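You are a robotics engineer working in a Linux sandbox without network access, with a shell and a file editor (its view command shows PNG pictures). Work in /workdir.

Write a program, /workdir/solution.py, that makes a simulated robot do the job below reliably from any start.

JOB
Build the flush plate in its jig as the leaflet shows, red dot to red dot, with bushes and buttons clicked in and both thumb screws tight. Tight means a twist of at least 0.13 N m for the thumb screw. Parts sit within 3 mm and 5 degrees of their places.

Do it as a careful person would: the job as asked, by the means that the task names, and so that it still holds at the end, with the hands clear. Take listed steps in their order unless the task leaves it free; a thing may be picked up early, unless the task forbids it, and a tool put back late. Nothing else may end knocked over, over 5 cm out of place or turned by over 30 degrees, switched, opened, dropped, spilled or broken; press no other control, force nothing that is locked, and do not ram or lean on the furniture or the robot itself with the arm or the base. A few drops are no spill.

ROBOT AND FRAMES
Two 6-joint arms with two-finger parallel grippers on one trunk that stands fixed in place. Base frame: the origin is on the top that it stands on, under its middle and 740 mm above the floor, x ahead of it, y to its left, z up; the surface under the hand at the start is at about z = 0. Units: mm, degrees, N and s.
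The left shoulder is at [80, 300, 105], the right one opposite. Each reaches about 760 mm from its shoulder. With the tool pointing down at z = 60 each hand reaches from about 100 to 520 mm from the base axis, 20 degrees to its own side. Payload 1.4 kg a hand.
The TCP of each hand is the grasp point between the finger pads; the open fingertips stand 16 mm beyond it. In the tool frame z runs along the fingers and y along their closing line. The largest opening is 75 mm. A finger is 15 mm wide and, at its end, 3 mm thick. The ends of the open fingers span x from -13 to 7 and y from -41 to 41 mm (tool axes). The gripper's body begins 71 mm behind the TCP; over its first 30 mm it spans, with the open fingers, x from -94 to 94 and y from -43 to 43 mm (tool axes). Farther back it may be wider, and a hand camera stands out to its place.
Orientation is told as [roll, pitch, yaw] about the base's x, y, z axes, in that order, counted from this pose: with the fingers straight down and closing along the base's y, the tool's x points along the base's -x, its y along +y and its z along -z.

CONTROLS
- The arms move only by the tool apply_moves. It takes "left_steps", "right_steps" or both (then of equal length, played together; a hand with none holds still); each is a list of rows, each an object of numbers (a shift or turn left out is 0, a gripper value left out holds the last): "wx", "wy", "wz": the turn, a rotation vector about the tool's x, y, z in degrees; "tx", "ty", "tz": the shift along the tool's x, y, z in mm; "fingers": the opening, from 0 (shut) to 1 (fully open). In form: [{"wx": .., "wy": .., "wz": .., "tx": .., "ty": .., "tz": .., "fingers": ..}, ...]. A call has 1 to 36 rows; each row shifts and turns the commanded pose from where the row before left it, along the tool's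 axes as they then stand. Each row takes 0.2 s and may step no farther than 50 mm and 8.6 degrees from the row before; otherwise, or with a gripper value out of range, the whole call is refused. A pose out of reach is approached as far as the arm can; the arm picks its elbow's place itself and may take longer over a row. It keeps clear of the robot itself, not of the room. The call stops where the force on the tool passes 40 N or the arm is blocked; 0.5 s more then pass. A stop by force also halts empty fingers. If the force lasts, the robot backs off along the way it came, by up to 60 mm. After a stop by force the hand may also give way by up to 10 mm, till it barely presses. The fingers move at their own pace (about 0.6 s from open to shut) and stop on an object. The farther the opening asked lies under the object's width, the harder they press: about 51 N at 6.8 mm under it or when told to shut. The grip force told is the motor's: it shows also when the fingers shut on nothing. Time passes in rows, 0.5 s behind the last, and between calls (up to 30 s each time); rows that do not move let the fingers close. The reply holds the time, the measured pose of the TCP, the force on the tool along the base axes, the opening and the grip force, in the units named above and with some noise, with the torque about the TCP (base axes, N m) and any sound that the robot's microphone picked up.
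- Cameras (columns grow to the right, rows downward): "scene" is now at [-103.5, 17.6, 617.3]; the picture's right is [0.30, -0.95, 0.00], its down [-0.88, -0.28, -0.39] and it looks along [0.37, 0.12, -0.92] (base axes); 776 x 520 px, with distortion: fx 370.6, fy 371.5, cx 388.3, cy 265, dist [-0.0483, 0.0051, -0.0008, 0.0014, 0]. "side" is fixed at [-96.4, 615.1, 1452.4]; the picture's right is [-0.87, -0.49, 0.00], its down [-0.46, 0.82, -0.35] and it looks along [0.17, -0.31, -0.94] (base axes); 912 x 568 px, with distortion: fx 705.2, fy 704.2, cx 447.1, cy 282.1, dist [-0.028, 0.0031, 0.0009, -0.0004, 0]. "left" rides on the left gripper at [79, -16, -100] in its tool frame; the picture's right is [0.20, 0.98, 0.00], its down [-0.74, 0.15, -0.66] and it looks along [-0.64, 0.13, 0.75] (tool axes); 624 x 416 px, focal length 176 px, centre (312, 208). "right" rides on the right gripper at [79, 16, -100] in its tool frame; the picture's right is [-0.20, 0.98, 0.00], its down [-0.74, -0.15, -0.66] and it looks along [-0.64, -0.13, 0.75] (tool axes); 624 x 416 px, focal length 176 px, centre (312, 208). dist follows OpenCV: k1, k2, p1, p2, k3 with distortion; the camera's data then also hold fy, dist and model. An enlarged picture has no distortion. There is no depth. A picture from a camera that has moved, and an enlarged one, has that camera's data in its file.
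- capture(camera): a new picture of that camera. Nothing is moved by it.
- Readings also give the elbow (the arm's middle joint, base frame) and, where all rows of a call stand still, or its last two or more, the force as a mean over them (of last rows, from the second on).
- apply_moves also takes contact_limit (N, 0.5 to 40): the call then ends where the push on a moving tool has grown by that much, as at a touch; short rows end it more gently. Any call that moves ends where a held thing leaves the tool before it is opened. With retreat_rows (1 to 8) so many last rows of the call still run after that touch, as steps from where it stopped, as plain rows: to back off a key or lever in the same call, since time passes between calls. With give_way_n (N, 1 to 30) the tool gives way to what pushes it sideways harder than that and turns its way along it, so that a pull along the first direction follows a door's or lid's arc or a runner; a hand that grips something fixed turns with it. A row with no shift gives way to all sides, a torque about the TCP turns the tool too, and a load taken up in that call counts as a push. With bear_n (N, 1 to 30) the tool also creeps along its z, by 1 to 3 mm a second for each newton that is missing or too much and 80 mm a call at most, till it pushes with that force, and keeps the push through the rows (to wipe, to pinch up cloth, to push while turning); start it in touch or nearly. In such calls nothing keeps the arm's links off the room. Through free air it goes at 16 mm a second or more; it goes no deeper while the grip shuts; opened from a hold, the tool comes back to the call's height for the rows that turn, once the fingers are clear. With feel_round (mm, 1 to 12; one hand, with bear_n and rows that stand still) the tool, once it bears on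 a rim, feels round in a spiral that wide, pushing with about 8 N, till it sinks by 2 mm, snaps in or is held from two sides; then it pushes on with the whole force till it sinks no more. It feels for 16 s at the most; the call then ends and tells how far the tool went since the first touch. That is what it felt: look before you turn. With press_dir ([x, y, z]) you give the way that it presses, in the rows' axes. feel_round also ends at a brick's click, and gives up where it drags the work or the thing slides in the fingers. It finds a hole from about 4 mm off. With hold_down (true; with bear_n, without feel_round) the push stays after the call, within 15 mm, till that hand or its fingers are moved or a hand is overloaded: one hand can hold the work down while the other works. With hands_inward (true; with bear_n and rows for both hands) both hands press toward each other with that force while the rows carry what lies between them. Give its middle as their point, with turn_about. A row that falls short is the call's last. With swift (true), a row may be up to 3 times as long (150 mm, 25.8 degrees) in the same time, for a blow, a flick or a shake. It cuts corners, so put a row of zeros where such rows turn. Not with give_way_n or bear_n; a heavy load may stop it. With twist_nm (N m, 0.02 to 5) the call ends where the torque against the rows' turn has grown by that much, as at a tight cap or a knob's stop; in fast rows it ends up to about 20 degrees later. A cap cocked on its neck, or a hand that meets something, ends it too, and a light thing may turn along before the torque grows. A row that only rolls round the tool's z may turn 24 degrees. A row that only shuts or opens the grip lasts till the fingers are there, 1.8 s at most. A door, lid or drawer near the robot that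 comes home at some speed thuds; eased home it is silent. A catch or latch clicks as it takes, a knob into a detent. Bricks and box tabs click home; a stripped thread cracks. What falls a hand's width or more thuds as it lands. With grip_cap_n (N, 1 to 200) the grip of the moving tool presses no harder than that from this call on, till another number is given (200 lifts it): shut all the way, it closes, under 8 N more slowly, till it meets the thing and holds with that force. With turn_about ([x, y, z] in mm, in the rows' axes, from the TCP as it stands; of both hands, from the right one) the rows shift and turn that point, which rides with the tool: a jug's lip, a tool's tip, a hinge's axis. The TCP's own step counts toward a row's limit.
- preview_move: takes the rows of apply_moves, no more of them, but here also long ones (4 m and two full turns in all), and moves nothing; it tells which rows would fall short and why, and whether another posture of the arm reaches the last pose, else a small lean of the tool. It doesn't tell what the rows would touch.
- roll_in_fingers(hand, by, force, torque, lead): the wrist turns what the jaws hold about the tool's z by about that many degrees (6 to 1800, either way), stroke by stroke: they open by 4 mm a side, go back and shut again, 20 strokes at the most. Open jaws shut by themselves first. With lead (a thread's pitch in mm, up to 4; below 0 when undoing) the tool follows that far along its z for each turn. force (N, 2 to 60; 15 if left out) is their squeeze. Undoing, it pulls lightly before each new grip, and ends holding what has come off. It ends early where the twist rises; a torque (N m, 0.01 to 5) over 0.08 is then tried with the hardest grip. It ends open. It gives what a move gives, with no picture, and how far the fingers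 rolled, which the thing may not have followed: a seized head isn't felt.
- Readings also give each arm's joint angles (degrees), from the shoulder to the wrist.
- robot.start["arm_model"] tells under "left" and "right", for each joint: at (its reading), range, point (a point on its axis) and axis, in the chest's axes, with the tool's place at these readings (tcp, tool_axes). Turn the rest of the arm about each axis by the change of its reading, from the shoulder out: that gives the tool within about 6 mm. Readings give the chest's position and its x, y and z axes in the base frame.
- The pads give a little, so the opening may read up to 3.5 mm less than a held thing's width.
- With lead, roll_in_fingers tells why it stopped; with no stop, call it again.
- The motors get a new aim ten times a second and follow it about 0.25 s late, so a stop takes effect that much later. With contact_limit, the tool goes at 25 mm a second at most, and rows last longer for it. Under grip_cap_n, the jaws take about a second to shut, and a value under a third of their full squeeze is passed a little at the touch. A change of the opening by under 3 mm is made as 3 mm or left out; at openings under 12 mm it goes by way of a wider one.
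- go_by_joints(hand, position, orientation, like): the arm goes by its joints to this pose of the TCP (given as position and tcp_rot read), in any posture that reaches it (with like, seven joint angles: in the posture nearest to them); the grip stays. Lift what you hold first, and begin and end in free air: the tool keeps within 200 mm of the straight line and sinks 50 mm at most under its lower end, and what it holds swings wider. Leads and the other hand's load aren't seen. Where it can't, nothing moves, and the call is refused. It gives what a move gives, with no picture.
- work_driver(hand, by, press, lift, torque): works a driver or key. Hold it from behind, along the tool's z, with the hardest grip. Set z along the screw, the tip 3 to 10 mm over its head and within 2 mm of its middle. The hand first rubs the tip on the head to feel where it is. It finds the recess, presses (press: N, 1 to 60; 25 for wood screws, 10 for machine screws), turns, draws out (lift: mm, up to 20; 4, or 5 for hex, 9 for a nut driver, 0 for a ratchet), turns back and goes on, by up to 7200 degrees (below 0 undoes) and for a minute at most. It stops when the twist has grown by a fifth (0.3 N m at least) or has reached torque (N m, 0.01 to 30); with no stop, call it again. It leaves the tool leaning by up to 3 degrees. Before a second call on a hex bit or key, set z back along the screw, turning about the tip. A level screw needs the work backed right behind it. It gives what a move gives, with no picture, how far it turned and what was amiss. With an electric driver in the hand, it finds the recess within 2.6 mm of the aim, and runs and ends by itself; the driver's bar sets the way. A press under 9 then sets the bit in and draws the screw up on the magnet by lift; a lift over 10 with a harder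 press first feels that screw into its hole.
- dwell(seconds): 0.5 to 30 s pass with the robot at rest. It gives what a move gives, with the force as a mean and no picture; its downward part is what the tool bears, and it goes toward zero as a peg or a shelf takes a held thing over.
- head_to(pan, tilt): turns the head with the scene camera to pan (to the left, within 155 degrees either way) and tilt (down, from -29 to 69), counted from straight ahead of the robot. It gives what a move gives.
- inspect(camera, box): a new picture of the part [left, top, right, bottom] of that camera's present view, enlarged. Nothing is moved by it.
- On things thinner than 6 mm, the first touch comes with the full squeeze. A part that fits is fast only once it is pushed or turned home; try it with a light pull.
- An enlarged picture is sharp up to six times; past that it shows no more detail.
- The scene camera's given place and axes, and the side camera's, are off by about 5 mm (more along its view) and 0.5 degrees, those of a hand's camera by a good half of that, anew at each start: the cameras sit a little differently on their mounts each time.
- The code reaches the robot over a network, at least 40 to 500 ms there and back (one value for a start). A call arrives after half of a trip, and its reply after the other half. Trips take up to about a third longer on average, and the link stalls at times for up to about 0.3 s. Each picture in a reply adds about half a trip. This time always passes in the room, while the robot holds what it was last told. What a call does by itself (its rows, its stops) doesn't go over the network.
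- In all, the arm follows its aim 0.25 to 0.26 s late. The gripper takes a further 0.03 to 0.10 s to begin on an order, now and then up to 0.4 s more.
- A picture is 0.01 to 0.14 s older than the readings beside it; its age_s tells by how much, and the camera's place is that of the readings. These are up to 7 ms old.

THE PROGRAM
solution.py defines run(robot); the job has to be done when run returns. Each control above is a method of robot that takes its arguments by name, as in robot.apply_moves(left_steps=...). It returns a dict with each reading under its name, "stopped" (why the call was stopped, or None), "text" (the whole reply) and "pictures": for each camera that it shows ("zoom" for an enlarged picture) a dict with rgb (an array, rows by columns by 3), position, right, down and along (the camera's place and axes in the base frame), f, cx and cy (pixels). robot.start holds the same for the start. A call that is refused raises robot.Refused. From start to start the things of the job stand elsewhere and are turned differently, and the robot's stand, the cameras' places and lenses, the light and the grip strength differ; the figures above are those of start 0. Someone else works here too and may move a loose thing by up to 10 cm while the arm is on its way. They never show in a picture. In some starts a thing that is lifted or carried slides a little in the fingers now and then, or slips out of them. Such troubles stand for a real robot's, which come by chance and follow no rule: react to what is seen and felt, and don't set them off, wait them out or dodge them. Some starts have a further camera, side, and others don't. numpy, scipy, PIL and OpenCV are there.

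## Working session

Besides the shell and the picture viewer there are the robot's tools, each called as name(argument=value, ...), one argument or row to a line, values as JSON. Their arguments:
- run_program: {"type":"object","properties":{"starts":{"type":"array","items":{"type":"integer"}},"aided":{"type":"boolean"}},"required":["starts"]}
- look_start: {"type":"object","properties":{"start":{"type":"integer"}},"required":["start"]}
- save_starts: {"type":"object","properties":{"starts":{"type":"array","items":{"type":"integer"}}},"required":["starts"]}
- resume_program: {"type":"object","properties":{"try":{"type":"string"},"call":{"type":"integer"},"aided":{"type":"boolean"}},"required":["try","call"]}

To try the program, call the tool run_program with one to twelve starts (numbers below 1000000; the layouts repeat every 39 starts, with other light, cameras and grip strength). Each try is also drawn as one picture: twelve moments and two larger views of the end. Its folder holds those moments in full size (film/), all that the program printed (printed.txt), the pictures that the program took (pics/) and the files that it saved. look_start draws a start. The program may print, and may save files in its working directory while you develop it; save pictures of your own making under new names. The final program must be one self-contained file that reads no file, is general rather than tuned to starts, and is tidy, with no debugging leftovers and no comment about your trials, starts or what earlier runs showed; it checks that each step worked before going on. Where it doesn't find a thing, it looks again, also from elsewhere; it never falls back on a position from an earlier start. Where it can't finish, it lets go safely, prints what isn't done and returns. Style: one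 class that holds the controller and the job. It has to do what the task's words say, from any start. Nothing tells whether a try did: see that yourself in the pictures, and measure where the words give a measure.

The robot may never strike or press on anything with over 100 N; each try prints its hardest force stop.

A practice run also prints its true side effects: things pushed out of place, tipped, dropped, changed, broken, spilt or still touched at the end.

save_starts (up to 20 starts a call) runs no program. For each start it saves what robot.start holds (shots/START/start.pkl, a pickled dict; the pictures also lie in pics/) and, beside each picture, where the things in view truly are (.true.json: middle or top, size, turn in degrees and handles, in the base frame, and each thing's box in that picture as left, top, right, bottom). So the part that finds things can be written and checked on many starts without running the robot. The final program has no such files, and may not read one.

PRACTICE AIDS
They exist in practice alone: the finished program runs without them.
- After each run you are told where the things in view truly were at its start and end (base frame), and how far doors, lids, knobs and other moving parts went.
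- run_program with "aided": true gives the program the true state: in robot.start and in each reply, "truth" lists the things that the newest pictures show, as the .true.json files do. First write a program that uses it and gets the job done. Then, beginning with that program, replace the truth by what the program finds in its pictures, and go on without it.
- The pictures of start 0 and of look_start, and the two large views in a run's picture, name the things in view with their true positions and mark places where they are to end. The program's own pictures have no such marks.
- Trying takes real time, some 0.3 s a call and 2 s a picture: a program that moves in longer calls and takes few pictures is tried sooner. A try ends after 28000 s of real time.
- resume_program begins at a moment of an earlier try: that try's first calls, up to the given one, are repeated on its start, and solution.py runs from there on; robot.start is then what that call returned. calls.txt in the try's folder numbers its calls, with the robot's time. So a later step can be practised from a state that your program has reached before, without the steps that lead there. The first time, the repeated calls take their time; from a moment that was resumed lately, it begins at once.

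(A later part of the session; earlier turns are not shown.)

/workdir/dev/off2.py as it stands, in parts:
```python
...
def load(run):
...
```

run_program(
  starts=[301,303,304,305,307,308,311,291,285,282,298,276],
)

```text
start 301: the program ran to its end; ended at 1279 s after 823 calls; force stops 0; side effects: none; picture: runs/045_start301/film.png
truly, at the start (base frame, mm): back frame middle [228.0, 613.0, 16.0], turned -95.0 degrees; face plate middle [380.0, 616.0, 7.0], turned 90.0 degrees; blue push rod middle [441.0, 144.0, 5.0], turned -159.0 degrees; rocker middle [70.0, 83.0, 5.0], turned -162.0 degrees; green push rod middle [491.0, 66.0, 5.0], turned -150.0 degrees; rocker middle [378.0, 32.0, 5.0], turned -141.0 degrees; spring middle [289.0, 60.0, 45.0], turned -90.0 degrees; spring middle [289.0, 20.0, 45.0], turned -90.0 degrees; spring middle [289.0, -20.0, 45.0], turned -90.0 degrees; spring middle [289.0, -60.0, 45.0], turned -90.0 degrees; guide bush middle [103.0, -91.0, 9.0], turned -171.0 degrees; thumb screw middle [496.0, -19.0, 11.0], turned -127.0 degrees; large button middle [458.0, 378.0, 8.0], turned -159.0 degrees; guide bush middle [410.0, -54.0, 9.0], turned -59.0 degrees; thumb screw middle [158.0, -94.0, 11.0], turned -71.0 degrees; small button middle [555.0, -145.0, 8.0], turned -23.0 degrees
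truly, at the end (base frame, mm): back frame middle [295.0, 280.0, 34.0], turned -90.0 degrees; face plate middle [296.0, 280.0, 41.0], turned -90.0 degrees; blue push rod middle [295.0, 341.0, 24.0], turned 158.0 degrees; rocker middle [296.0, 208.0, 46.0], turned -90.0 degrees; green push rod middle [296.0, 217.0, 24.0], turned 38.0 degrees; rocker middle [294.0, 352.0, 46.0], turned 88.0 degrees; spring middle [277.0, 293.0, 37.0], turned -42.0 degrees; spring middle [313.0, 293.0, 37.0], turned -38.0 degrees; spring middle [278.0, 240.0, 37.0], turned -56.0 degrees; spring middle [314.0, 239.0, 37.0], turned -57.0 degrees; guide bush middle [295.0, 342.0, 23.0], turned -125.0 degrees; thumb screw middle [296.0, 166.0, 45.0], turned 167.0 degrees; large button middle [295.0, 323.0, 48.0], turned -90.0 degrees; guide bush middle [296.0, 218.0, 23.0], turned 106.0 degrees; thumb screw middle [295.0, 394.0, 45.0], turned 104.0 degrees; small button middle [296.0, 220.0, 48.0], turned 90.0 degrees
The flush plate is built.
cpu 88 calls 823

start 303: the program ran to its end; ended at 1248 s after 835 calls; force stops 0; side effects: none; picture: runs/045_start303/film.png
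truly, at the start (base frame, mm): back frame middle [86.0, 579.0, 16.0], turned 67.0 degrees; face plate middle [416.0, 665.0, 7.0], turned -85.0 degrees; blue push rod middle [374.0, 232.0, 5.0], turned -137.0 degrees; rocker middle [361.0, 46.0, 5.0], turned -92.0 degrees; green push rod middle [129.0, -172.0, 5.0], turned 163.0 degrees; rocker middle [540.0, -70.0, 5.0], turned 172.0 degrees; spring middle [238.0, 129.0, 45.0], turned -91.0 degrees; spring middle [238.0, 89.0, 45.0], turned -91.0 degrees; spring middle [237.0, 49.0, 45.0], turned -91.0 degrees; spring middle [237.0, 9.0, 45.0], turned -91.0 degrees; guide bush middle [457.0, 47.0, 9.0], turned -108.0 degrees; thumb screw middle [424.0, 131.0, 11.0], turned 125.0 degrees; large button middle [432.0, 369.0, 8.0], turned -103.0 degrees; guide bush middle [248.0, -166.0, 9.0], turned 155.0 degrees; thumb screw middle [230.0, -110.0, 11.0], turned -86.0 degrees; small button middle [392.0, -49.0, 8.0], turned -52.0 degrees
truly, at the end (base frame, mm): back frame middle [245.0, 330.0, 34.0], turned -90.0 degrees; face plate middle [245.0, 330.0, 41.0], turned -90.0 degrees; rocker middle [245.0, 402.0, 46.0], turned 89.0 degrees; green push rod middle [245.0, 268.0, 24.0], turned 122.0 degrees; rocker middle [245.0, 257.0, 46.0], turned -90.0 degrees; spring middle [227.0, 343.0, 37.0], turned -89.0 degrees; spring middle [263.0, 343.0, 37.0], turned -89.0 degrees; spring middle [227.0, 290.0, 37.0], turned -45.0 degrees; spring middle [263.0, 289.0, 37.0], turned -89.0 degrees; guide bush middle [245.0, 392.0, 23.0], turned -44.0 degrees; thumb screw middle [244.0, 444.0, 45.0], turned 145.0 degrees; large button middle [245.0, 373.0, 48.0], turned -90.0 degrees; guide bush middle [245.0, 268.0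, 23.0], turned -55.0 degrees; thumb screw middle [245.0, 216.0, 45.0], turned 170.0 degrees; small button middle [245.0, 270.0, 48.0], turned -90.0 degrees; parts board middle [213.0, 29.0, 20.0], turned -91.0 degrees
The flush plate is built.
cpu 85 calls 835

start 304: the program ran to its end; ended at 1455 s after 933 calls; force stops 0; side effects: none; picture: runs/045_start304/film.png
truly, at the start (base frame, mm): back frame middle [129.0, 590.0, 16.0], turned -109.0 degrees; face plate middle [373.0, 680.0, 7.0], turned 59.0 degrees; blue push rod middle [140.0, 99.0, 5.0], turned -12.0 degrees; rocker middle [541.0, -204.0, 5.0], turned -98.0 degrees; green push rod middle [332.0, -227.0, 5.0], turned -19.0 degrees; rocker middle [254.0, -226.0, 5.0], turned 51.0 degrees; spring middle [317.0, 68.0, 45.0], turned -92.0 degrees; spring middle [316.0, 28.0, 45.0], turned -92.0 degrees; spring middle [315.0, -12.0, 45.0], turned -92.0 degrees; spring middle [314.0, -52.0, 45.0], turned -92.0 degrees; guide bush middle [479.0, -27.0, 9.0], turned -13.0 degrees; thumb screw middle [322.0, -271.0, 11.0], turned 89.0 degrees; large button middle [423.0, 118.0, 8.0], turned -98.0 degrees; guide bush middle [127.0, 266.0, 9.0], turned 66.0 degrees; thumb screw middle [233.0, -165.0, 11.0], turned 116.0 degrees; small button middle [468.0, 290.0, 8.0], turned -33.0 degrees
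truly, at the end (base frame, mm): back frame middle [296.0, 280.0, 34.0], turned -90.0 degrees; face plate middle [296.0, 280.0, 41.0], turned -90.0 degrees; blue push rod middle [295.0, 342.0, 24.0], turned 133.0 degrees; rocker middle [296.0, 208.0, 46.0], turned -90.0 degrees; green push rod middle [296.0, 218.0, 24.0], turned 43.0 degrees; rocker middle [296.0, 352.0, 46.0], turned 90.0 degrees; spring middle [277.0, 294.0, 37.0], turned -61.0 degrees; spring middle [313.0, 294.0, 37.0], turned -44.0 degrees; spring middle [277.0, 240.0, 37.0], turned -105.0 degrees; spring middle [314.0, 240.0, 37.0], turned -32.0 degrees; guide bush middle [296.0, 342.0, 23.0], turned 123.0 degrees; thumb screw middle [296.0, 166.0, 45.0], turned -179.0 degrees; large button middle [296.0, 323.0, 48.0], turned -90.0 degrees; guide bush middle [296.0, 218.0, 23.0], turned -180.0 degrees; thumb screw middle [296.0, 394.0, 45.0], turned 90.0 degrees; small button middle [296.0, 220.0, 48.0], turned -90.0 degrees
The flush plate is built.
cpu 98 calls 933

start 305: the program ran to its end; ended at 1377 s after 813 calls; force stops 0; side effects: none; picture: runs/045_start305/film.png
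truly, at the start (base frame, mm): back frame middle [135.0, 585.0, 16.0], turned -161.0 degrees; face plate middle [462.0, 460.0, 7.0], turned 90.0 degrees; blue push rod middle [354.0, -127.0, 5.0], turned 155.0 degrees; rocker middle [89.0, -116.0, 5.0], turned -139.0 degrees; green push rod middle [601.0, -3.0, 5.0], turned 126.0 degrees; rocker middle [480.0, 181.0, 5.0], turned -138.0 degrees; spring middle [289.0, 60.0, 45.0], turned -90.0 degrees; spring middle [289.0, 20.0, 45.0], turned -90.0 degrees; spring middle [289.0, -20.0, 45.0], turned -90.0 degrees; spring middle [289.0, -60.0, 45.0], turned -90.0 degrees; guide bush middle [159.0, -150.0, 9.0], turned -36.0 degrees; thumb screw middle [244.0, 59.0, 27.0], turned 136.0 degrees; large button middle [472.0, 30.0, 8.0], turned -104.0 degrees; guide bush middle [393.0, -41.0, 9.0], turned -178.0 degrees; thumb screw middle [163.0, 62.0, 11.0], turned 41.0 degrees; small button middle [373.0, 45.0, 8.0], turned 89.0 degrees
truly, at the end (base frame, mm): back frame middle [295.0, 280.0, 34.0], turned -90.0 degrees; face plate middle [296.0, 280.0, 41.0], turned -90.0 degrees; blue push rod middle [295.0, 341.0, 24.0], turned 133.0 degrees; rocker middle [295.0, 352.0, 46.0], turned 90.0 degrees; green push rod middle [295.0, 218.0, 24.0], turned 18.0 degrees; rocker middle [295.0, 207.0, 46.0], turned -88.0 degrees; spring middle [277.0, 293.0, 37.0], turned -44.0 degrees; spring middle [313.0, 293.0, 37.0], turned -44.0 degrees; spring middle [278.0, 240.0, 37.0], turned -76.0 degrees; spring middle [313.0, 240.0, 37.0], turned -15.0 degrees; guide bush middle [295.0, 342.0, 23.0], turned -140.0 degrees; thumb screw middle [295.0, 394.0, 45.0], turned -166.0 degrees; large button middle [295.0, 323.0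, 48.0], turned -89.0 degrees; guide bush middle [295.0, 218.0, 23.0], turned -39.0 degrees; thumb screw middle [296.0, 166.0, 45.0], turned 134.0 degrees; small button middle [295.0, 220.0, 48.0], turned 91.0 degrees
The flush plate is built.
cpu 81 calls 813

start 307: the program ran to its end; ended at 1266 s after 861 calls; force stops 0; side effects: none; picture: runs/045_start307/film.png
truly, at the start (base frame, mm): back frame middle [205.0, 522.0, 16.0], turned 72.0 degrees; face plate middle [547.0, 571.0, 7.0], turned -66.0 degrees; blue push rod middle [391.0, -120.0, 5.0], turned 170.0 degrees; rocker middle [551.0, -246.0, 5.0], turned 168.0 degrees; green push rod middle [108.0, -190.0, 5.0], turned 12.0 degrees; rocker middle [417.0, -195.0, 5.0], turned -124.0 degrees; spring middle [301.0, -46.0, 45.0], turned -85.0 degrees; spring middle [304.0, -86.0, 45.0], turned -85.0 degrees; spring middle [308.0, -126.0, 45.0], turned -85.0 degrees; spring middle [311.0, -166.0, 45.0], turned -85.0 degrees; guide bush middle [459.0, -109.0, 9.0], turned -81.0 degrees; thumb screw middle [172.0, 42.0, 11.0], turned 82.0 degrees; large button middle [460.0, 313.0, 8.0], turned 91.0 degrees; guide bush middle [454.0, -3.0, 9.0], turned -62.0 degrees; thumb screw middle [327.0, -309.0, 11.0], turned -71.0 degrees; small button middle [477.0, 155.0, 8.0], turned 107.0 degrees
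truly, at the end (base frame, mm): back frame middle [295.0, 180.0, 34.0], turned -90.0 degrees; face plate middle [295.0, 179.0, 41.0], turned -90.0 degrees; blue push rod middle [295.0, 241.0, 24.0], turned 119.0 degrees; rocker middle [295.0, 107.0, 46.0], turned -90.0 degrees; green push rod middle [295.0, 118.0, 24.0], turned -17.0 degrees; rocker middle [295.0, 251.0, 46.0], turned 91.0 degrees; spring middle [277.0, 193.0, 37.0], turned -88.0 degrees; spring middle [313.0, 193.0, 37.0], turned 6.0 degrees; spring middle [277.0, 140.0, 37.0], turned -120.0 degrees; spring middle [313.0, 140.0, 37.0], turned -92.0 degrees; guide bush middle [295.0, 242.0, 23.0], turned 113.0 degrees; thumb screw middle [295.0, 294.0, 45.0], turned 146.0 degrees; large button middle [295.0, 223.0, 48.0], turned 90.0 degrees; guide bush middle [295.0, 118.0, 23.0], turned -3.0 degrees; thumb screw middle [295.0, 66.0, 45.0], turned -163.0 degrees; small button middle [295.0, 120.0, 48.0], turned 91.0 degrees
The flush plate is built.
cpu 85 calls 861

start 308: the program ran to its end; ended at 1607 s after 919 calls; force stops 0; side effects: none; picture: runs/045_start308/film.png
truly, at the start (base frame, mm): back frame middle [136.0, 559.0, 16.0], turned 28.0 degrees; face plate middle [448.0, 477.0, 7.0], turned -142.0 degrees; blue push rod middle [103.0, 169.0, 5.0], turned 146.0 degrees; rocker middle [457.0, -122.0, 5.0], turned 15.0 degrees; green push rod middle [69.0, 120.0, 5.0], turned 112.0 degrees; rocker middle [369.0, -78.0, 5.0], turned 93.0 degrees; spring middle [239.0, -90.0, 45.0], turned -90.0 degrees; spring middle [239.0, -130.0, 45.0], turned -90.0 degrees; spring middle [239.0, -170.0, 45.0], turned -90.0 degrees; spring middle [239.0, -210.0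, 45.0], turned -90.0 degrees; guide bush middle [298.0, -108.0, 9.0], turned -82.0 degrees; thumb screw middle [382.0, -20.0, 11.0], turned 84.0 degrees; large button middle [416.0, 108.0, 8.0], turned 167.0 degrees; guide bush middle [113.0, 36.0, 9.0], turned 38.0 degrees; thumb screw middle [278.0, -50.0, 15.0], turned -78.0 degrees; small button middle [505.0, -258.0, 8.0], turned 92.0 degrees
truly, at the end (base frame, mm): back frame middle [244.0, 131.0, 34.0], turned -90.0 degrees; face plate middle [244.0, 131.0, 41.0], turned -90.0 degrees; blue push rod middle [244.0, 192.0, 24.0], turned -36.0 degrees; rocker middle [244.0, 58.0, 46.0], turned -90.0 degrees; green push rod middle [244.0, 68.0, 24.0], turned 170.0 degrees; rocker middle [243.0, 203.0, 46.0], turned 90.0 degrees; spring middle [226.0, 144.0, 37.0], turned -121.0 degrees; spring middle [262.0, 144.0, 37.0], turned -119.0 degrees; spring middle [226.0, 90.0, 37.0], turned -43.0 degrees; spring middle [262.0, 90.0, 37.0], turned -75.0 degrees; guide bush middle [244.0, 69.0, 23.0], turned -120.0 degrees; thumb screw middle [244.0, 17.0, 45.0], turned -46.0 degrees; large button middle [244.0, 174.0, 48.0], turned 90.0 degrees; guide bush middle [244.0, 193.0, 23.0], turned -50.0 degrees; thumb screw middle [244.0, 245.0, 45.0], turned -40.0 degrees; small button middle [244.0, 71.0, 48.0], turned 90.0 degrees
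The flush plate is built.
cpu 119 calls 919

start 311: the program ran to its end; ended at 1270 s after 834 calls; force stops 0; side effects: none; picture: runs/045_start311/film.png
truly, at the start (base frame, mm): back frame middle [168.0, 507.0, 16.0], turned -2.0 degrees; face plate middle [426.0, 608.0, 7.0], turned -106.0 degrees; blue push rod middle [145.0, -168.0, 5.0], turned 123.0 degrees; rocker middle [422.0, -159.0, 5.0], turned -126.0 degrees; green push rod middle [136.0, 130.0, 5.0], turned -49.0 degrees; rocker middle [454.0, -66.0, 5.0], turned 80.0 degrees; spring middle [307.0, -64.0, 45.0], turned -92.0 degrees; spring middle [305.0, -104.0, 45.0], turned -92.0 degrees; spring middle [304.0, -144.0, 45.0], turned -92.0 degrees; spring middle [302.0, -184.0, 45.0], turned -92.0 degrees; guide bush middle [151.0, 5.0, 9.0], turned -175.0 degrees; thumb screw middle [185.0, -90.0, 11.0], turned -29.0 degrees; large button middle [452.0, 43.0, 8.0], turned 121.0 degrees; guide bush middle [363.0, -117.0, 9.0], turned -86.0 degrees; thumb screw middle [243.0, -300.0, 15.0], turned 124.0 degrees; small button middle [455.0, -251.0, 8.0], turned -78.0 degrees
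truly, at the end (base frame, mm): back frame middle [295.0, 180.0, 34.0], turned -90.0 degrees; face plate middle [295.0, 180.0, 41.0], turned -90.0 degrees; blue push rod middle [294.0, 241.0, 24.0], turned 137.0 degrees; rocker middle [294.0, 107.0, 46.0], turned -90.0 degrees; green push rod middle [295.0, 118.0, 24.0], turned -8.0 degrees; rocker middle [294.0, 252.0, 46.0], turned 90.0 degrees; spring middle [276.0, 194.0, 37.0], turned -105.0 degrees; spring middle [313.0, 194.0, 37.0], turned -15.0 degrees; spring middle [313.0, 140.0, 37.0], turned -122.0 degrees; spring middle [276.0, 140.0, 37.0], turned -76.0 degrees; guide bush middle [295.0, 118.0, 23.0], turned -129.0 degrees; thumb screw middle [294.0, 294.0, 45.0], turned 78.0 degrees; large button middle [295.0, 223.0, 48.0], turned 91.0 degrees; guide bush middle [295.0, 242.0, 23.0], turned 12.0 degrees; thumb screw middle [296.0, 66.0, 45.0], turned -19.0 degrees; small button middle [295.0, 120.0, 48.0], turned 91.0 degrees
The flush plate is built.
cpu 93 calls 834

start 291: the program ran to its end; ended at 1348 s after 824 calls; force stops 0; side effects: none; picture: runs/045_start291/film.png
truly, at the start (base frame, mm): back frame middle [104.0, 581.0, 16.0], turned -103.0 degrees; face plate middle [387.0, 562.0, 7.0], turned 120.0 degrees; blue push rod middle [178.0, 86.0, 5.0], turned -147.0 degrees; rocker middle [379.0, 55.0, 5.0], turned 22.0 degrees; green push rod middle [443.0, -247.0, 5.0], turned -66.0 degrees; rocker middle [86.0, 128.0, 5.0], turned 69.0 degrees; spring middle [289.0, 60.0, 45.0], turned -90.0 degrees; spring middle [289.0, 20.0, 45.0], turned -90.0 degrees; spring middle [289.0, -20.0, 45.0], turned -90.0 degrees; spring middle [289.0, -60.0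, 45.0], turned -90.0 degrees; guide bush middle [476.0, 79.0, 9.0], turned 106.0 degrees; thumb screw middle [388.0, 102.0, 11.0], turned -81.0 degrees; large button middle [482.0, 277.0, 8.0], turned -130.0 degrees; guide bush middle [360.0, -10.0, 9.0], turned -119.0 degrees; thumb screw middle [400.0, -108.0, 11.0], turned 72.0 degrees; small button middle [444.0, -181.0, 8.0], turned 13.0 degrees
truly, at the end (base frame, mm): back frame middle [296.0, 281.0, 34.0], turned -90.0 degrees; face plate middle [296.0, 281.0, 41.0], turned -90.0 degrees; blue push rod middle [296.0, 343.0, 24.0], turned 168.0 degrees; rocker middle [296.0, 353.0, 46.0], turned 92.0 degrees; green push rod middle [296.0, 219.0, 24.0], turned -14.0 degrees; rocker middle [297.0, 209.0, 46.0], turned -92.0 degrees; spring middle [278.0, 295.0, 37.0], turned -43.0 degrees; spring middle [314.0, 295.0, 37.0], turned -42.0 degrees; spring middle [278.0, 241.0, 37.0], turned -59.0 degrees; spring middle [314.0, 241.0, 37.0], turned -30.0 degrees; guide bush middle [296.0, 219.0, 23.0], turned -115.0 degrees; thumb screw middle [296.0, 395.0, 45.0], turned 19.0 degrees; large button middle [296.0, 324.0, 48.0], turned -90.0 degrees; guide bush middle [296.0, 343.0, 23.0], turned -118.0 degrees; thumb screw middle [296.0, 167.0, 45.0], turned 158.0 degrees; small button middle [296.0, 221.0, 48.0], turned -90.0 degrees
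The flush plate is built.
cpu 82 calls 824

start 285: the program ran to its end; ended at 1316 s after 895 calls; force stops 0; side effects: none; picture: runs/045_start285/film.png
truly, at the start (base frame, mm): back frame middle [142.0, 510.0, 16.0], turned -9.0 degrees; face plate middle [425.0, 549.0, 7.0], turned -55.0 degrees; blue push rod middle [328.0, -300.0, 5.0], turned 35.0 degrees; rocker middle [134.0, 4.0, 5.0], turned 142.0 degrees; green push rod middle [88.0, -148.0, 6.0], turned -18.0 degrees; rocker middle [538.0, -170.0, 5.0], turned 80.0 degrees; spring middle [289.0, -40.0, 45.0], turned -90.0 degrees; spring middle [289.0, -80.0, 45.0], turned -90.0 degrees; spring middle [289.0, -120.0, 45.0], turned -90.0 degrees; spring middle [289.0, -160.0, 45.0], turned -90.0 degrees; guide bush middle [455.0, -6.0, 9.0], turned 157.0 degrees; thumb screw middle [145.0, -104.0, 11.0], turned 124.0 degrees; large button middle [412.0, -95.0, 8.0], turned 38.0 degrees; guide bush middle [463.0, 214.0, 9.0], turned 23.0 degrees; thumb screw middle [395.0, -217.0, 11.0], turned 38.0 degrees; small button middle [484.0, -317.0, 8.0], turned -154.0 degrees
truly, at the end (base frame, mm): back frame middle [295.0, 180.0, 34.0], turned -90.0 degrees; face plate middle [294.0, 179.0, 41.0], turned -90.0 degrees; blue push rod middle [294.0, 242.0, 24.0], turned 152.0 degrees; rocker middle [295.0, 108.0, 46.0], turned -90.0 degrees; green push rod middle [295.0, 117.0, 24.0], turned 47.0 degrees; rocker middle [294.0, 252.0, 46.0], turned 89.0 degrees; spring middle [277.0, 193.0, 37.0], turned -74.0 degrees; spring middle [312.0, 194.0, 37.0], turned -74.0 degrees; spring middle [276.0, 139.0, 37.0], turned -120.0 degrees; spring middle [313.0, 139.0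, 37.0], turned -120.0 degrees; guide bush middle [295.0, 118.0, 23.0], turned -146.0 degrees; thumb screw middle [295.0, 66.0, 45.0], turned 130.0 degrees; large button middle [295.0, 223.0, 48.0], turned -89.0 degrees; guide bush middle [295.0, 242.0, 23.0], turned -59.0 degrees; thumb screw middle [294.0, 294.0, 45.0], turned -144.0 degrees; small button middle [295.0, 120.0, 48.0], turned -90.0 degrees
The flush plate is built.
cpu 87 calls 895

start 282: the program ran to its end; ended at 1525 s after 1083 calls; force stops 0; side effects: none; picture: runs/045_start282/film.png
truly, at the start (base frame, mm): back frame middle [73.0, 512.0, 16.0], turned -2.0 degrees; face plate middle [320.0, 548.0, 7.0], turned 86.0 degrees; blue push rod middle [236.0, -225.0, 21.0], turned 146.0 degrees; rocker middle [7.0, -190.0, 5.0], turned 98.0 degrees; green push rod middle [39.0, -77.0, 5.0], turned 166.0 degrees; rocker middle [338.0, -179.0, 5.0], turned 176.0 degrees; spring middle [201.0, -64.0, 45.0], turned -88.0 degrees; spring middle [202.0, -104.0, 45.0], turned -88.0 degrees; spring middle [204.0, -144.0, 45.0], turned -88.0 degrees; spring middle [206.0, -184.0, 45.0], turned -88.0 degrees; guide bush middle [54.0, 176.0, 9.0], turned -26.0 degrees; thumb screw middle [254.0, -340.0, 11.0], turned -103.0 degrees; large button middle [378.0, -21.0, 8.0], turned -126.0 degrees; guide bush middle [-10.0, 137.0, 9.0], turned 87.0 degrees; thumb screw middle [250.0, -261.0, 11.0], turned 143.0 degrees; small button middle [421.0, -279.0, 8.0], turned 77.0 degrees
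truly, at the end (base frame, mm): back frame middle [195.0, 180.0, 34.0], turned -90.0 degrees; face plate middle [195.0, 180.0, 41.0], turned -89.0 degrees; blue push rod middle [194.0, 242.0, 24.0], turned 97.0 degrees; rocker middle [196.0, 107.0, 46.0], turned -90.0 degrees; green push rod middle [196.0, 117.0, 24.0], turned -111.0 degrees; rocker middle [194.0, 251.0, 46.0], turned 89.0 degrees; spring middle [176.0, 193.0, 37.0], turned -103.0 degrees; spring middle [212.0, 194.0, 37.0], turned -104.0 degrees; spring middle [177.0, 139.0, 37.0], turned -44.0 degrees; spring middle [213.0, 140.0, 37.0], turned -101.0 degrees; guide bush middle [195.0, 118.0, 23.0], turned 102.0 degrees; thumb screw middle [196.0, 66.0, 45.0], turned -70.0 degrees; large button middle [195.0, 223.0, 48.0], turned -90.0 degrees; guide bush middle [195.0, 242.0, 23.0], turned -139.0 degrees; thumb screw middle [195.0, 294.0, 45.0], turned 61.0 degrees; small button middle [195.0, 120.0, 48.0], turned -89.0 degrees
The flush plate is built.
cpu 131 calls 1083

start 298: the program ran to its end; ended at 1444 s after 869 calls; force stops 0; side effects: none; picture: runs/045_start298/film.png
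truly, at the start (base frame, mm): back frame middle [147.0, 33.0, 16.0], turned -100.0 degrees; face plate middle [531.0, 151.0, 7.0], turned -150.0 degrees; blue push rod middle [75.0, -545.0, 5.0], turned -145.0 degrees; rocker middle [457.0, -735.0, 5.0], turned -136.0 degrees; green push rod middle [406.0, -692.0, 5.0], turned 11.0 degrees; rocker middle [484.0, -523.0, 5.0], turned -40.0 degrees; spring middle [275.0, -449.0, 45.0], turned -85.0 degrees; spring middle [278.0, -489.0, 45.0], turned -85.0 degrees; spring middle [282.0, -529.0, 45.0], turned -85.0 degrees; spring middle [285.0, -569.0, 45.0], turned -85.0 degrees; guide bush middle [469.0, -251.0, 9.0], turned 71.0 degrees; thumb screw middle [175.0, -341.0, 15.0], turned 173.0 degrees; large button middle [473.0, -363.0, 8.0], turned 35.0 degrees; guide bush middle [246.0, -722.0, 9.0], turned 89.0 degrees; thumb screw middle [365.0, -428.0, 11.0], turned 127.0 degrees; small button middle [382.0, -530.0, 8.0], turned 95.0 degrees
truly, at the end (base frame, mm): back frame middle [295.0, -220.0, 34.0], turned -90.0 degrees; face plate middle [296.0, -221.0, 41.0], turned -90.0 degrees; blue push rod middle [294.0, -158.0, 24.0], turned -165.0 degrees; rocker middle [296.0, -293.0, 46.0], turned -90.0 degrees; green push rod middle [296.0, -283.0, 24.0], turned 157.0 degrees; rocker middle [295.0, -149.0, 46.0], turned 90.0 degrees; spring middle [277.0, -206.0, 37.0], turned -37.0 degrees; spring middle [312.0, -206.0, 37.0], turned -59.0 degrees; spring middle [277.0, -261.0, 37.0], turned -58.0 degrees; spring middle [313.0, -260.0, 37.0], turned -15.0 degrees; guide bush middle [295.0, -158.0, 23.0], turned 99.0 degrees; thumb screw middle [295.0, -334.0, 45.0], turned -41.0 degrees; large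 button middle [295.0, -177.0, 48.0], turned 90.0 degrees; thumb screw middle [295.0, -106.0, 45.0], turned 127.0 degrees; small button middle [295.0, -280.0, 48.0], turned 90.0 degrees; parts board middle [260.0, -551.0, 20.0], turned -85.0 degrees
The flush plate is built.
cpu 107 calls 869

start 276: the program ran to its end; ended at 1277 s after 813 calls; force stops 0; side effects: none; picture: runs/045_start276/film.png
truly, at the start (base frame, mm): back frame middle [195.0, 539.0, 16.0], turned -97.0 degrees; face plate middle [471.0, 423.0, 7.0], turned 84.0 degrees; blue push rod middle [426.0, -50.0, 5.0], turned -49.0 degrees; rocker middle [485.0, -165.0, 5.0], turned 147.0 degrees; green push rod middle [421.0, 149.0, 5.0], turned 149.0 degrees; rocker middle [443.0, -273.0, 5.0], turned 178.0 degrees; spring middle [298.0, -63.0, 45.0], turned -92.0 degrees; spring middle [297.0, -103.0, 45.0], turned -92.0 degrees; spring middle [296.0, -143.0, 45.0], turned -92.0 degrees; spring middle [294.0, -183.0, 45.0], turned -92.0 degrees; guide bush middle [102.0, -119.0, 9.0], turned -66.0 degrees; thumb screw middle [420.0, -133.0, 11.0], turned -73.0 degrees; large button middle [139.0, 56.0, 8.0], turned -41.0 degrees; guide bush middle [524.0, 54.0, 9.0], turned 144.0 degrees; thumb screw middle [196.0, -58.0, 11.0], turned -105.0 degrees; small button middle [496.0, 125.0, 8.0], turned -5.0 degrees
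truly, at the end (base frame, mm): back frame middle [294.0, 179.0, 34.0], turned -90.0 degrees; face plate middle [294.0, 179.0, 41.0], turned -90.0 degrees; blue push rod middle [294.0, 241.0, 24.0], turned 129.0 degrees; rocker middle [294.0, 107.0, 46.0], turned -90.0 degrees; green push rod middle [295.0, 117.0, 24.0], turned 59.0 degrees; rocker middle [293.0, 252.0, 46.0], turned 88.0 degrees; spring middle [276.0, 193.0, 37.0], turned -14.0 degrees; spring middle [312.0, 193.0, 37.0], turned -15.0 degrees; spring middle [276.0, 139.0, 37.0], turned -31.0 degrees; spring middle [312.0, 140.0, 37.0], turned -104.0 degrees; guide bush middle [294.0, 241.0, 23.0], turned -106.0 degrees; thumb screw middle [294.0, 293.0, 45.0], turned -153.0 degrees; large button middle [294.0, 222.0, 48.0], turned 90.0 degrees; guide bush middle [294.0, 117.0, 23.0], turned 106.0 degrees; thumb screw middle [294.0, 65.0, 45.0], turned 94.0 degrees; small button middle [294.0, 119.0, 48.0], turned -90.0 degrees
The flush plate is built.
cpu 72 calls 813
```

```bash
cd /workdir; grep -E "SETBACK|SHOVE |SITS|CRASH" runs/045_start*/log.txt | cut -c1-170; grep -h -o "'heard': '[^']*'" runs/045_start*/log.txt | sort | uniq -c; python3 - <<'E'
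import json,glob
f=glob.glob('/workdir/shots/3/**/*scene*.true.json',recursive=True)[0]; t=json.load(open(f)); print(str(t)[:1500])
E
```

```text
runs/045_start276/log.txt:[ 276  359.3] SITS rocker False [0.5 0.4 0.7] tilt 7.0 yaw 0.9
runs/045_start282/log.txt:[ 317  436.1] SETBACK put in a rocker : the rocker cannot be put in as it is held
runs/045_start282/log.txt:[ 325  444.0] SETBACK put in a rocker : the right arm falls short
runs/045_start282/log.txt:[ 329  447.3] SETBACK put in a rocker : the right arm falls short
runs/045_start282/log.txt:[ 333  450.6] SETBACK put in a rocker : the right arm falls short
runs/045_start282/log.txt:[ 337  454.0] SETBACK put in a rocker : the right arm falls short
runs/045_start282/log.txt:[ 341  457.3] SETBACK put in a rocker : the right arm falls short
runs/045_start282/log.txt:[ 345  460.6] SETBACK put in a rocker : the right arm falls short
runs/045_start282/log.txt:[ 349  463.9] SETBACK put in a rocker : the right arm falls short
runs/045_start282/log.txt:[ 608  789.8] SITS screw None [0. 0. 0.] tilt 0.0 yaw -0.0
runs/045_start291/log.txt:[ 804 1321.1] SITS large button False [ 1.  -1.2 -1.2] tilt 7.1 yaw -1.4
runs/045_start304/log.txt:[ 117  143.5] SHOVE bush [125.6 265.8   8. ] tilt 0.1 yaw 3.6 left cost 4.4 q [-21.  -6. 143.  73.  -6. -81.] tilt 30 [133.1 296.9  18.8] -> [11
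runs/045_start305/log.txt:[ 737 1282.9] SETBACK put in a small button : stopped in row 5 (left hand): the held thing left the tool; the commanded pose is now the measured
runs/045_start307/log.txt:[ 217  269.3] SETBACK put in a green rod : something holds the right hand back
runs/045_start308/log.txt:[  53   83.3] SETBACK put in a frame : stopped in row 8 (left hand): the held thing left the tool; the commanded pose is now the measured one
runs/045_start308/log.txt:[ 248  397.9] SHOVE blue rod [108.1 176.3   7. ] tilt 80.9 yaw 57.3 right cost 2.3 q [78. 42. 74. 41. 29. 17.] tilt 36 [103.8 195.2  19.8] -> [1
      1 'heard': 'pop'
     49 'heard': 'snap'
{'time_s': 0.0, 'things': [{'name': 'back frame', 'centre': [195.0, 539.0, 16.0], 'size': [260.0, 100.0, 32.0], 'yaw': -97.0, 'tilt': 0, 'foot_top_z': [0.0, 33.0], 'box': [93, 220, 200, 304]}, {'name': 'face plate', 'centre': [471.0, 423.0, 7.0], 'size': [270.0, 110.0, 14.0], 'yaw': 84.0, 'tilt': 0, 'foot_top_z': [0.0, 14.0], 'box': [244, 147, 341, 209]}, {'name': 'blue push rod', 'centre': [426.0, -50.0, 5.0], 'size': [14.0, 14.0, 35.0], 'yaw': -49.0, 'tilt': 81, 'foot_top_z': [-6.0, 16.0], 'box': [479, 225, 493, 239]}, {'name': 'rocker', 'centre': [485.0, -165.0, 5.0], 'size': [38.0, 24.0, 9.0], 'yaw': 147.0, 'tilt': 0, 'foot_top_z': [0.0, 9.0], 'box': [533, 213, 550, 228]}, {'name': 'green push rod', 'centre': [421.0, 149.0, 5.0], 'size': [14.0, 14.0, 35.0], 'yaw': 149.0, 'tilt': 81, 'foot_top_z': [-6.0, 16.0], 'box': [381, 206, 395, 220]}, {'name': 'rocker', 'centre': [443.0, -273.0, 5.0], 'size': [38.0, 24.0, 9.0], 'yaw': 178.0, 'tilt': 0, 'foot_top_z': [0.0, 9.0], 'box': [590, 238, 603, 256]}, {'name': 'spring', 'centre': [298.0, -63.0, 45.0], 'size': [14.0, 14.0, 31.0], 'yaw': -92.0, 'tilt': 0, 'foot_top_z': [30.0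, 61.0], 'box': [483, 267, 494, 282]}, {'name': 'spring', 'centre': [297.0, -103.0, 45.0], 'size': [14.0, 14.0, 31.0], 'yaw': -92.0, 'tilt': 0, 'foot_top_z': [30.0, 61.0], 'box': [506, 272, 517, 287]}, {'name': 'spring', 'centre': [296.0, -143.0, 45.0], 'size': [14.0, 14.0, 31.0], 'yaw': -92.0, 'tilt': 0, 'foot_top_z': [30.0, 61.0], 'box': [528, 278, 540, 292]
```

View /workdir/runs/045_start298/film.png

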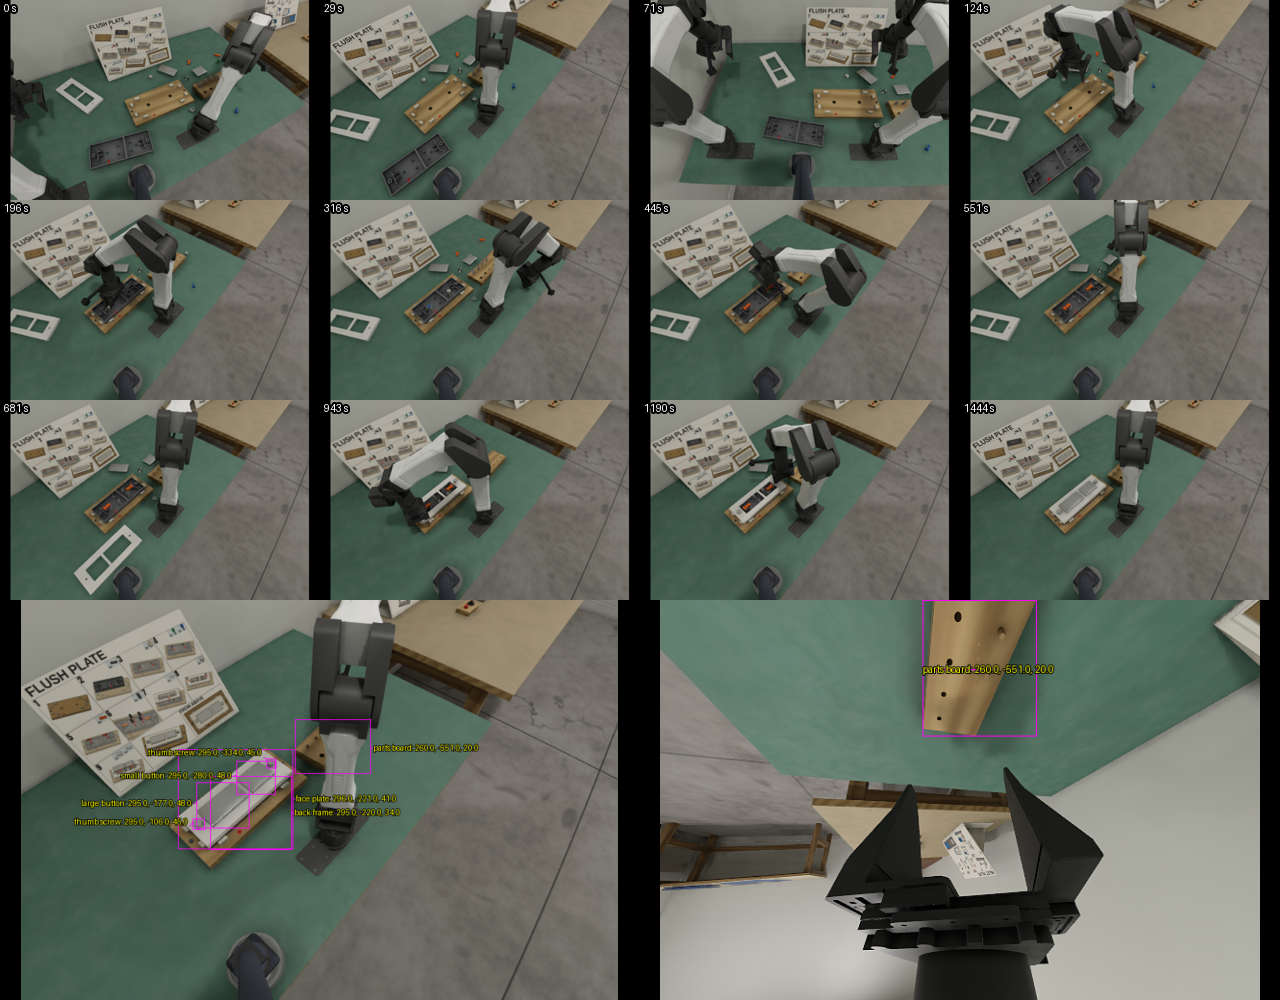

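```bash
cd /workdir && grep -E "^\[ (30[4-9]|3[1-6][0-9])" runs/045_start282/log.txt | grep -v -E "see . (jig|rack|frame)|recognise.*None|DUMP|TRUTH" | cut -c1-260 | sed -n '1,75p'
```

```text
[ 305  413.5] see l rocker  OK sup 0.76 seen 0.94 chi 1.3 d [ 1.8  0.4  1.1 -0.2 -1.7 -0.8] [195.3 266.   45.2] tilt 1.8 yaw 89.3
[ 305  413.5] DONE fit rocker True [1.1 0.2 0. ] tilt 1.7 yaw -0.8
[ 305  413.5] STEP fit rocker
[ 305  413.5] PLAN rocker [   5.2 -175.5    4.4] tilt 0.9 yaw 97.9 right cost 9.4 rise 6 w 38 q [137. -21. 146.  56.   1.  51.] tilt 1 
[ 306  413.5]   apply l 22   -> [229.2 585.8 219.1] F [ 0.2 -2.4 -1.8] w 21.1 0.1  
[ 307  419.3]   apply r 35  f=75 -> [ -40.6 -140.7  109.4] F [ 0.3 -1.9  0.5] w 75.0 0.0  
[ 309  427.2] see r rocker  OK sup 0.72 seen 1.00 chi 7.5 d [-1.   1.5  1.2  1.5  0.1 -0.1] [   5.1 -175.8    4.4] tilt 1.2 yaw 97.9
[ 310  427.2]   apply r 1  f=62 -> [ -41.1 -140.4  108.7] F [-0.8 -0.1  0.2] w 62.6 0.0  
[ 312  428.8]   apply r 8   -> [ -30.4 -172.    37.8] F [-0.3  3.2  1.7] w 62.6 0.0  
[ 313  431.1] see r rocker  OK sup 0.63 seen 1.11 chi 10.6 d [ 0.4  0.7  0.6  1.2 -0.7  0.2] [   5.4 -175.8    4.4] tilt 1.2 yaw 97.9
[ 314  431.1]   apply r 4 {'contact_limit': 12}  -> [ -32.6 -172.6   26.1] F [0.8 0.4 1.5] w 62.6 0.1  
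[ 315  432.8]   apply r 1 {'grip_cap_n': 30} f=0 -> [ -32.4 -172.6   25.3] F [-0.2  0.4  1.1] w 37.1 26.7  
[ 316  434.6]   apply r 4   -> [ -30.9 -174.    44.6] F [ 0.   0.8 -1.1] w 37.1 26.4  
[ 317  436.1] see r rocker held OK sup 0.73 seen 0.80 chi 6.2 d [-0.1  1.4 -2.6  2.4 -0.5 -0. ] [   5.6 -178.7   22.6] tilt 4.0 yaw 98.5
[ 317  436.1] SETBACK put in a rocker : the rocker cannot be put in as it is held
[ 318  436.1]   apply r 1  f=0 -> [ -30.9 -173.9   44.6] F [-1.1  0.  -0.8] w 37.1 27.0  
[ 319  437.1]   apply r 1   -> [ -31.  -173.9   44.6] F [ 1.2  0.2 -1.2] w 37.1 26.8  
[ 320  437.9]   apply r 4   -> [ -29.8 -174.5   66.4] F [ 1.7 -0.5 -3.2] w 37.1 26.1  
[ 321  439.4] see r rocker held OK sup 0.69 seen 0.78 chi 1.8 d [ 0.5  1.3 -2.  -0.2  0.1  0. ] [   5.1 -178.5   44.1] tilt 4.1 yaw 98.5
[ 322  439.4]   apply r 9   -> [-140.5  -28.4   59.9] F [ 1.7 -2.1 -0.7] w 37.1 26.7  {'right hand out of reach, approached as far as the arm can': "row 9 (row 9: the arm would meet the robot's body; short by 10.0 mm and 2.0 degrees)"}
[ 324  442.1]   apply r 5   -> [-140.5  -28.4   59.9] F [ 1.4 -2.9 -0.7] w 37.1 26.7  {'right hand out of reach, approached as far as the arm can': "row 1 (row 1: the arm would meet the robot's body; short by 3.0 mm and 1.0 degrees)"}
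[ 325  443.2]   apply r 4   -> [-140.5  -28.3   59.9] F [ 1.8 -2.1 -1.2] w 37.1 26.6  {'right hand out of reach, approached as far as the arm can': "row 1 (row 1: the arm would meet the robot's body; short by 6.0 mm and 1.0 degrees)"}
[ 325  444.0] SETBACK put in a rocker : the right arm falls short
[ 326  444.0]   apply r 1  f=0 -> [-140.5  -28.3   59.9] F [ 1.6 -2.6  0. ] w 37.1 26.4  
[ 327  444.9]   apply r 1   -> [-140.5  -28.2   59.9] F [ 1.5 -1.8  0.1] w 37.1 26.7  
[ 328  445.7]   apply r 1   -> [-140.5  -28.2   59.9] F [ 2.  -2.3 -0.8] w 37.1 26.7  {'right hand out of reach, approached as far as the arm can': "row 1 (row 1: the arm would meet the robot's body; short by 23.0 mm and 0.0 degrees)"}
[ 329  446.5]   apply r 1   -> [-140.6  -28.2   59.9] F [ 1.2 -2.4 -0.6] w 37.1 26.6  {'right hand out of reach, approached as far as the arm can': "row 1 (row 1: the arm would meet the robot's body; short by 23.0 mm and 0.0 degrees)"}
[ 329  447.3] SETBACK put in a rocker : the right arm falls short
[ 330  447.3]   apply r 1  f=0 -> [-140.6  -28.1   60. ] F [ 1.1 -2.  -0.1] w 37.1 26.1  
[ 331  448.1]   apply r 1   -> [-140.6  -28.1   60. ] F [ 0.9 -2.1 -0.4] w 37.1 26.6  
[ 332  449.0]   apply r 1   -> [-140.6  -28.1   60. ] F [ 1.7 -2.2 -0.5] w 37.1 25.7  {'right hand out of reach, approached as far as the arm can': "row 1 (row 1: the arm would meet the robot's body; short by 23.0 mm and 0.0 degrees)"}
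[ 333  449.8]   apply r 1   -> [-140.6  -28.    60. ] F [ 1.7 -2.  -0.7] w 37.1 27.0  {'right hand out of reach, approached as far as the arm can': "row 1 (row 1: the arm would meet the robot's body; short by 23.0 mm and 0.0 degrees)"}
[ 333  450.6] SETBACK put in a rocker : the right arm falls short
[ 334  450.6]   apply r 1  f=0 -> [-140.6  -28.    60. ] F [ 1.  -2.1  0. ] w 37.1 26.7  
[ 335  451.4]   apply r 1   -> [-140.6  -28.    60. ] F [ 2.  -1.8 -0.5] w 37.1 27.0  
[ 336  452.3]   apply r 1   -> [-140.6  -27.9   60. ] F [ 0.9 -1.6 -0.4] w 37.1 26.6  {'right hand out of reach, approached as far as the arm can': "row 1 (row 1: the arm would meet the robot's body; short by 23.0 mm and 0.0 degrees)"}
[ 337  453.2]   apply r 1   -> [-140.6  -27.9   60. ] F [ 1.7 -1.6 -0.8] w 37.1 26.8  {'right hand out of reach, approached as far as the arm can': "row 1 (row 1: the arm would meet the robot's body; short by 23.0 mm and 0.0 degrees)"}
[ 337  454.0] SETBACK put in a rocker : the right arm falls short
[ 338  454.0]   apply r 1  f=0 -> [-140.6  -27.9   60. ] F [ 0.5 -2.5 -0.2] w 37.1 26.4  
[ 339  454.9]   apply r 1   -> [-140.4  -27.8   60. ] F [ 1.2 -2.4 -2. ] w 37.1 26.7  
[ 340  455.7]   apply r 1   -> [-140.5  -27.8   60. ] F [ 1.  -1.6  0. ] w 37.1 26.8  {'right hand out of reach, approached as far as the arm can': "row 1 (row 1: the arm would meet the robot's body; short by 23.0 mm and 0.0 degrees)"}
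[ 341  456.5]   apply r 1   -> [-140.5  -27.8   60. ] F [ 1.9 -1.7 -0.4] w 37.1 26.9  {'right hand out of reach, approached as far as the arm can': "row 1 (row 1: the arm would meet the robot's body; short by 23.0 mm and 0.0 degrees)"}
[ 341  457.3] SETBACK put in a rocker : the right arm falls short
[ 342  457.3]   apply r 1  f=0 -> [-140.5  -27.7   60. ] F [ 0.5 -1.1 -0.5] w 37.1 26.6  
[ 343  458.1]   apply r 1   -> [-140.5  -27.7   60.1] F [ 1.4 -1.5 -0.5] w 37.1 26.4  
[ 344  459.0]   apply r 1   -> [-140.5  -27.7   60.1] F [ 0.6 -1.3 -0.2] w 37.1 26.7  {'right hand out of reach, approached as far as the arm can': "row 1 (row 1: the arm would meet the robot's body; short by 23.0 mm and 0.0 degrees)"}
[ 345  459.8]   apply r 1   -> [-140.5  -27.7   60.1] F [ 1.3 -2.  -0.5] w 37.1 26.6  {'right hand out of reach, approached as far as the arm can': "row 1 (row 1: the arm would meet the robot's body; short by 23.0 mm and 0.0 degrees)"}
[ 345  460.6] SETBACK put in a rocker : the right arm falls short
[ 346  460.6]   apply r 1  f=0 -> [-140.5  -27.6   60.1] F [ 0.4 -1.2 -1.1] w 37.1 27.2  
[ 347  461.4]   apply r 1   -> [-140.5  -27.6   60.1] F [ 0.9 -2.  -1. ] w 37.1 26.9  
[ 348  462.3]   apply r 1   -> [-140.5  -27.6   60.1] F [ 0.8 -1.7  0.1] w 37.1 26.9  {'right hand out of reach, approached as far as the arm can': "row 1 (row 1: the arm would meet the robot's body; short by 22.0 mm and 0.0 degrees)"}
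[ 349  463.1]   apply r 1   -> [-140.5  -27.6   60.1] F [ 1.4 -0.8 -1.1] w 37.1 26.7  {'right hand out of reach, approached as far as the arm can': "row 1 (row 1: the arm would meet the robot's body; short by 23.0 mm and 0.0 degrees)"}
[ 349  463.9] SETBACK put in a rocker : the right arm falls short
[ 350  463.9]   apply r 1  f=0 -> [-140.5  -27.5   60.1] F [ 0.2 -0.6 -1. ] w 37.1 26.9  
[ 351  464.7]   apply r 1   -> [-140.5  -27.5   60.1] F [ 2.  -1.4 -1. ] w 37.1 26.6  
[ 352  465.5]   apply r 1   -> [-140.5  -27.5   60.1] F [ 0.8 -1.5 -0.4] w 37.1 26.7  {'right hand out of reach, approached as far as the arm can': "row 1 (row 1: the arm would meet the robot's body; short by 23.0 mm and 0.0 degrees)"}
[ 353  466.4] see r rocker held OK sup 0.79 seen 0.78 chi 1.8 d [ 0.4  1.  -1.8  0.2 -0.   0. ] [-99.2 -35.4  36.6] tilt 1.1 yaw 61.9
[ 354  466.4]   apply r 1   -> [-146.1  -45.9   49.9] F [-0.3  3.3  1.8] w 37.1 26.6  
[ 356  467.6]   apply r 1   -> [-148.1  -47.9   38.4] F [-2.2  3.1  0.7] w 37.1 26.0  
[ 357  468.7]   apply r 4   -> [-147.5  -48.4   28.2] F [-1.7  1.2  4.2] w 37.1 26.8  
[ 358  470.1]   apply r 1   -> [-147.1  -48.6   28.4] F [-0.5 -1.   2.2] w 37.1 26.3  
[ 359  470.9]   apply r 1  f=47 -> [-148.2  -48.9   27.9] F [0.  0.4 1.6] w 46.9 0.1  
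[ 360  472.0]   apply r 5   -> [-145.4  -48.4   73. ] F [ 1.8 -2.2 -2.6] w 46.9 0.1  
[ 361  473.6]   apply r 1  f=75 -> [-146.1  -48.8   73. ] F [-0.2  0.7 -0.5] w 75.0 0.0  
[ 362  474.6] STEP fit rocker
[ 362  474.6] PLAN rocker [-102.9  -57.7    4.4] tilt 0.0 yaw 60.0 right cost 8.6 rise 6 w 12 q [140.   6. 123.  46. -29. -79.] tilt 30 via [272.9 -87.7   4.4] tilt 0.0 yaw 120.0
[ 363  474.6]   apply r 15  f=75 -> [-153.5  -64.6   90.3] F [0.1 1.8 1.4] w 75.0 0.0  
[ 365  479.3] see r rocker  OK sup 0.81 seen 1.01 chi 2.8 d [ 0.  -2.6  0.7  0.1  1.8 -0.8] [-100.3  -58.5    4.4] tilt 1.8 yaw 59.2
[ 366  479.3]   apply r 1  f=36 -> [-153.4  -64.5   90.4] F [-0.3  0.6 -0.8] w 36.0 0.1  
[ 368  482.1]   apply r 5   -> [-155.6  -65.    50.5] F [-0.5 -0.5  2.2] w 36.0 0.1  
[ 369  483.8] see r rocker  OK sup 0.81 seen 1.00 chi 2.2 d [ 0.8 -0.2  0.6 -0.  -0.5 -0.3] [-100.3  -58.5    4.4] tilt 1.6 yaw 59.2
```

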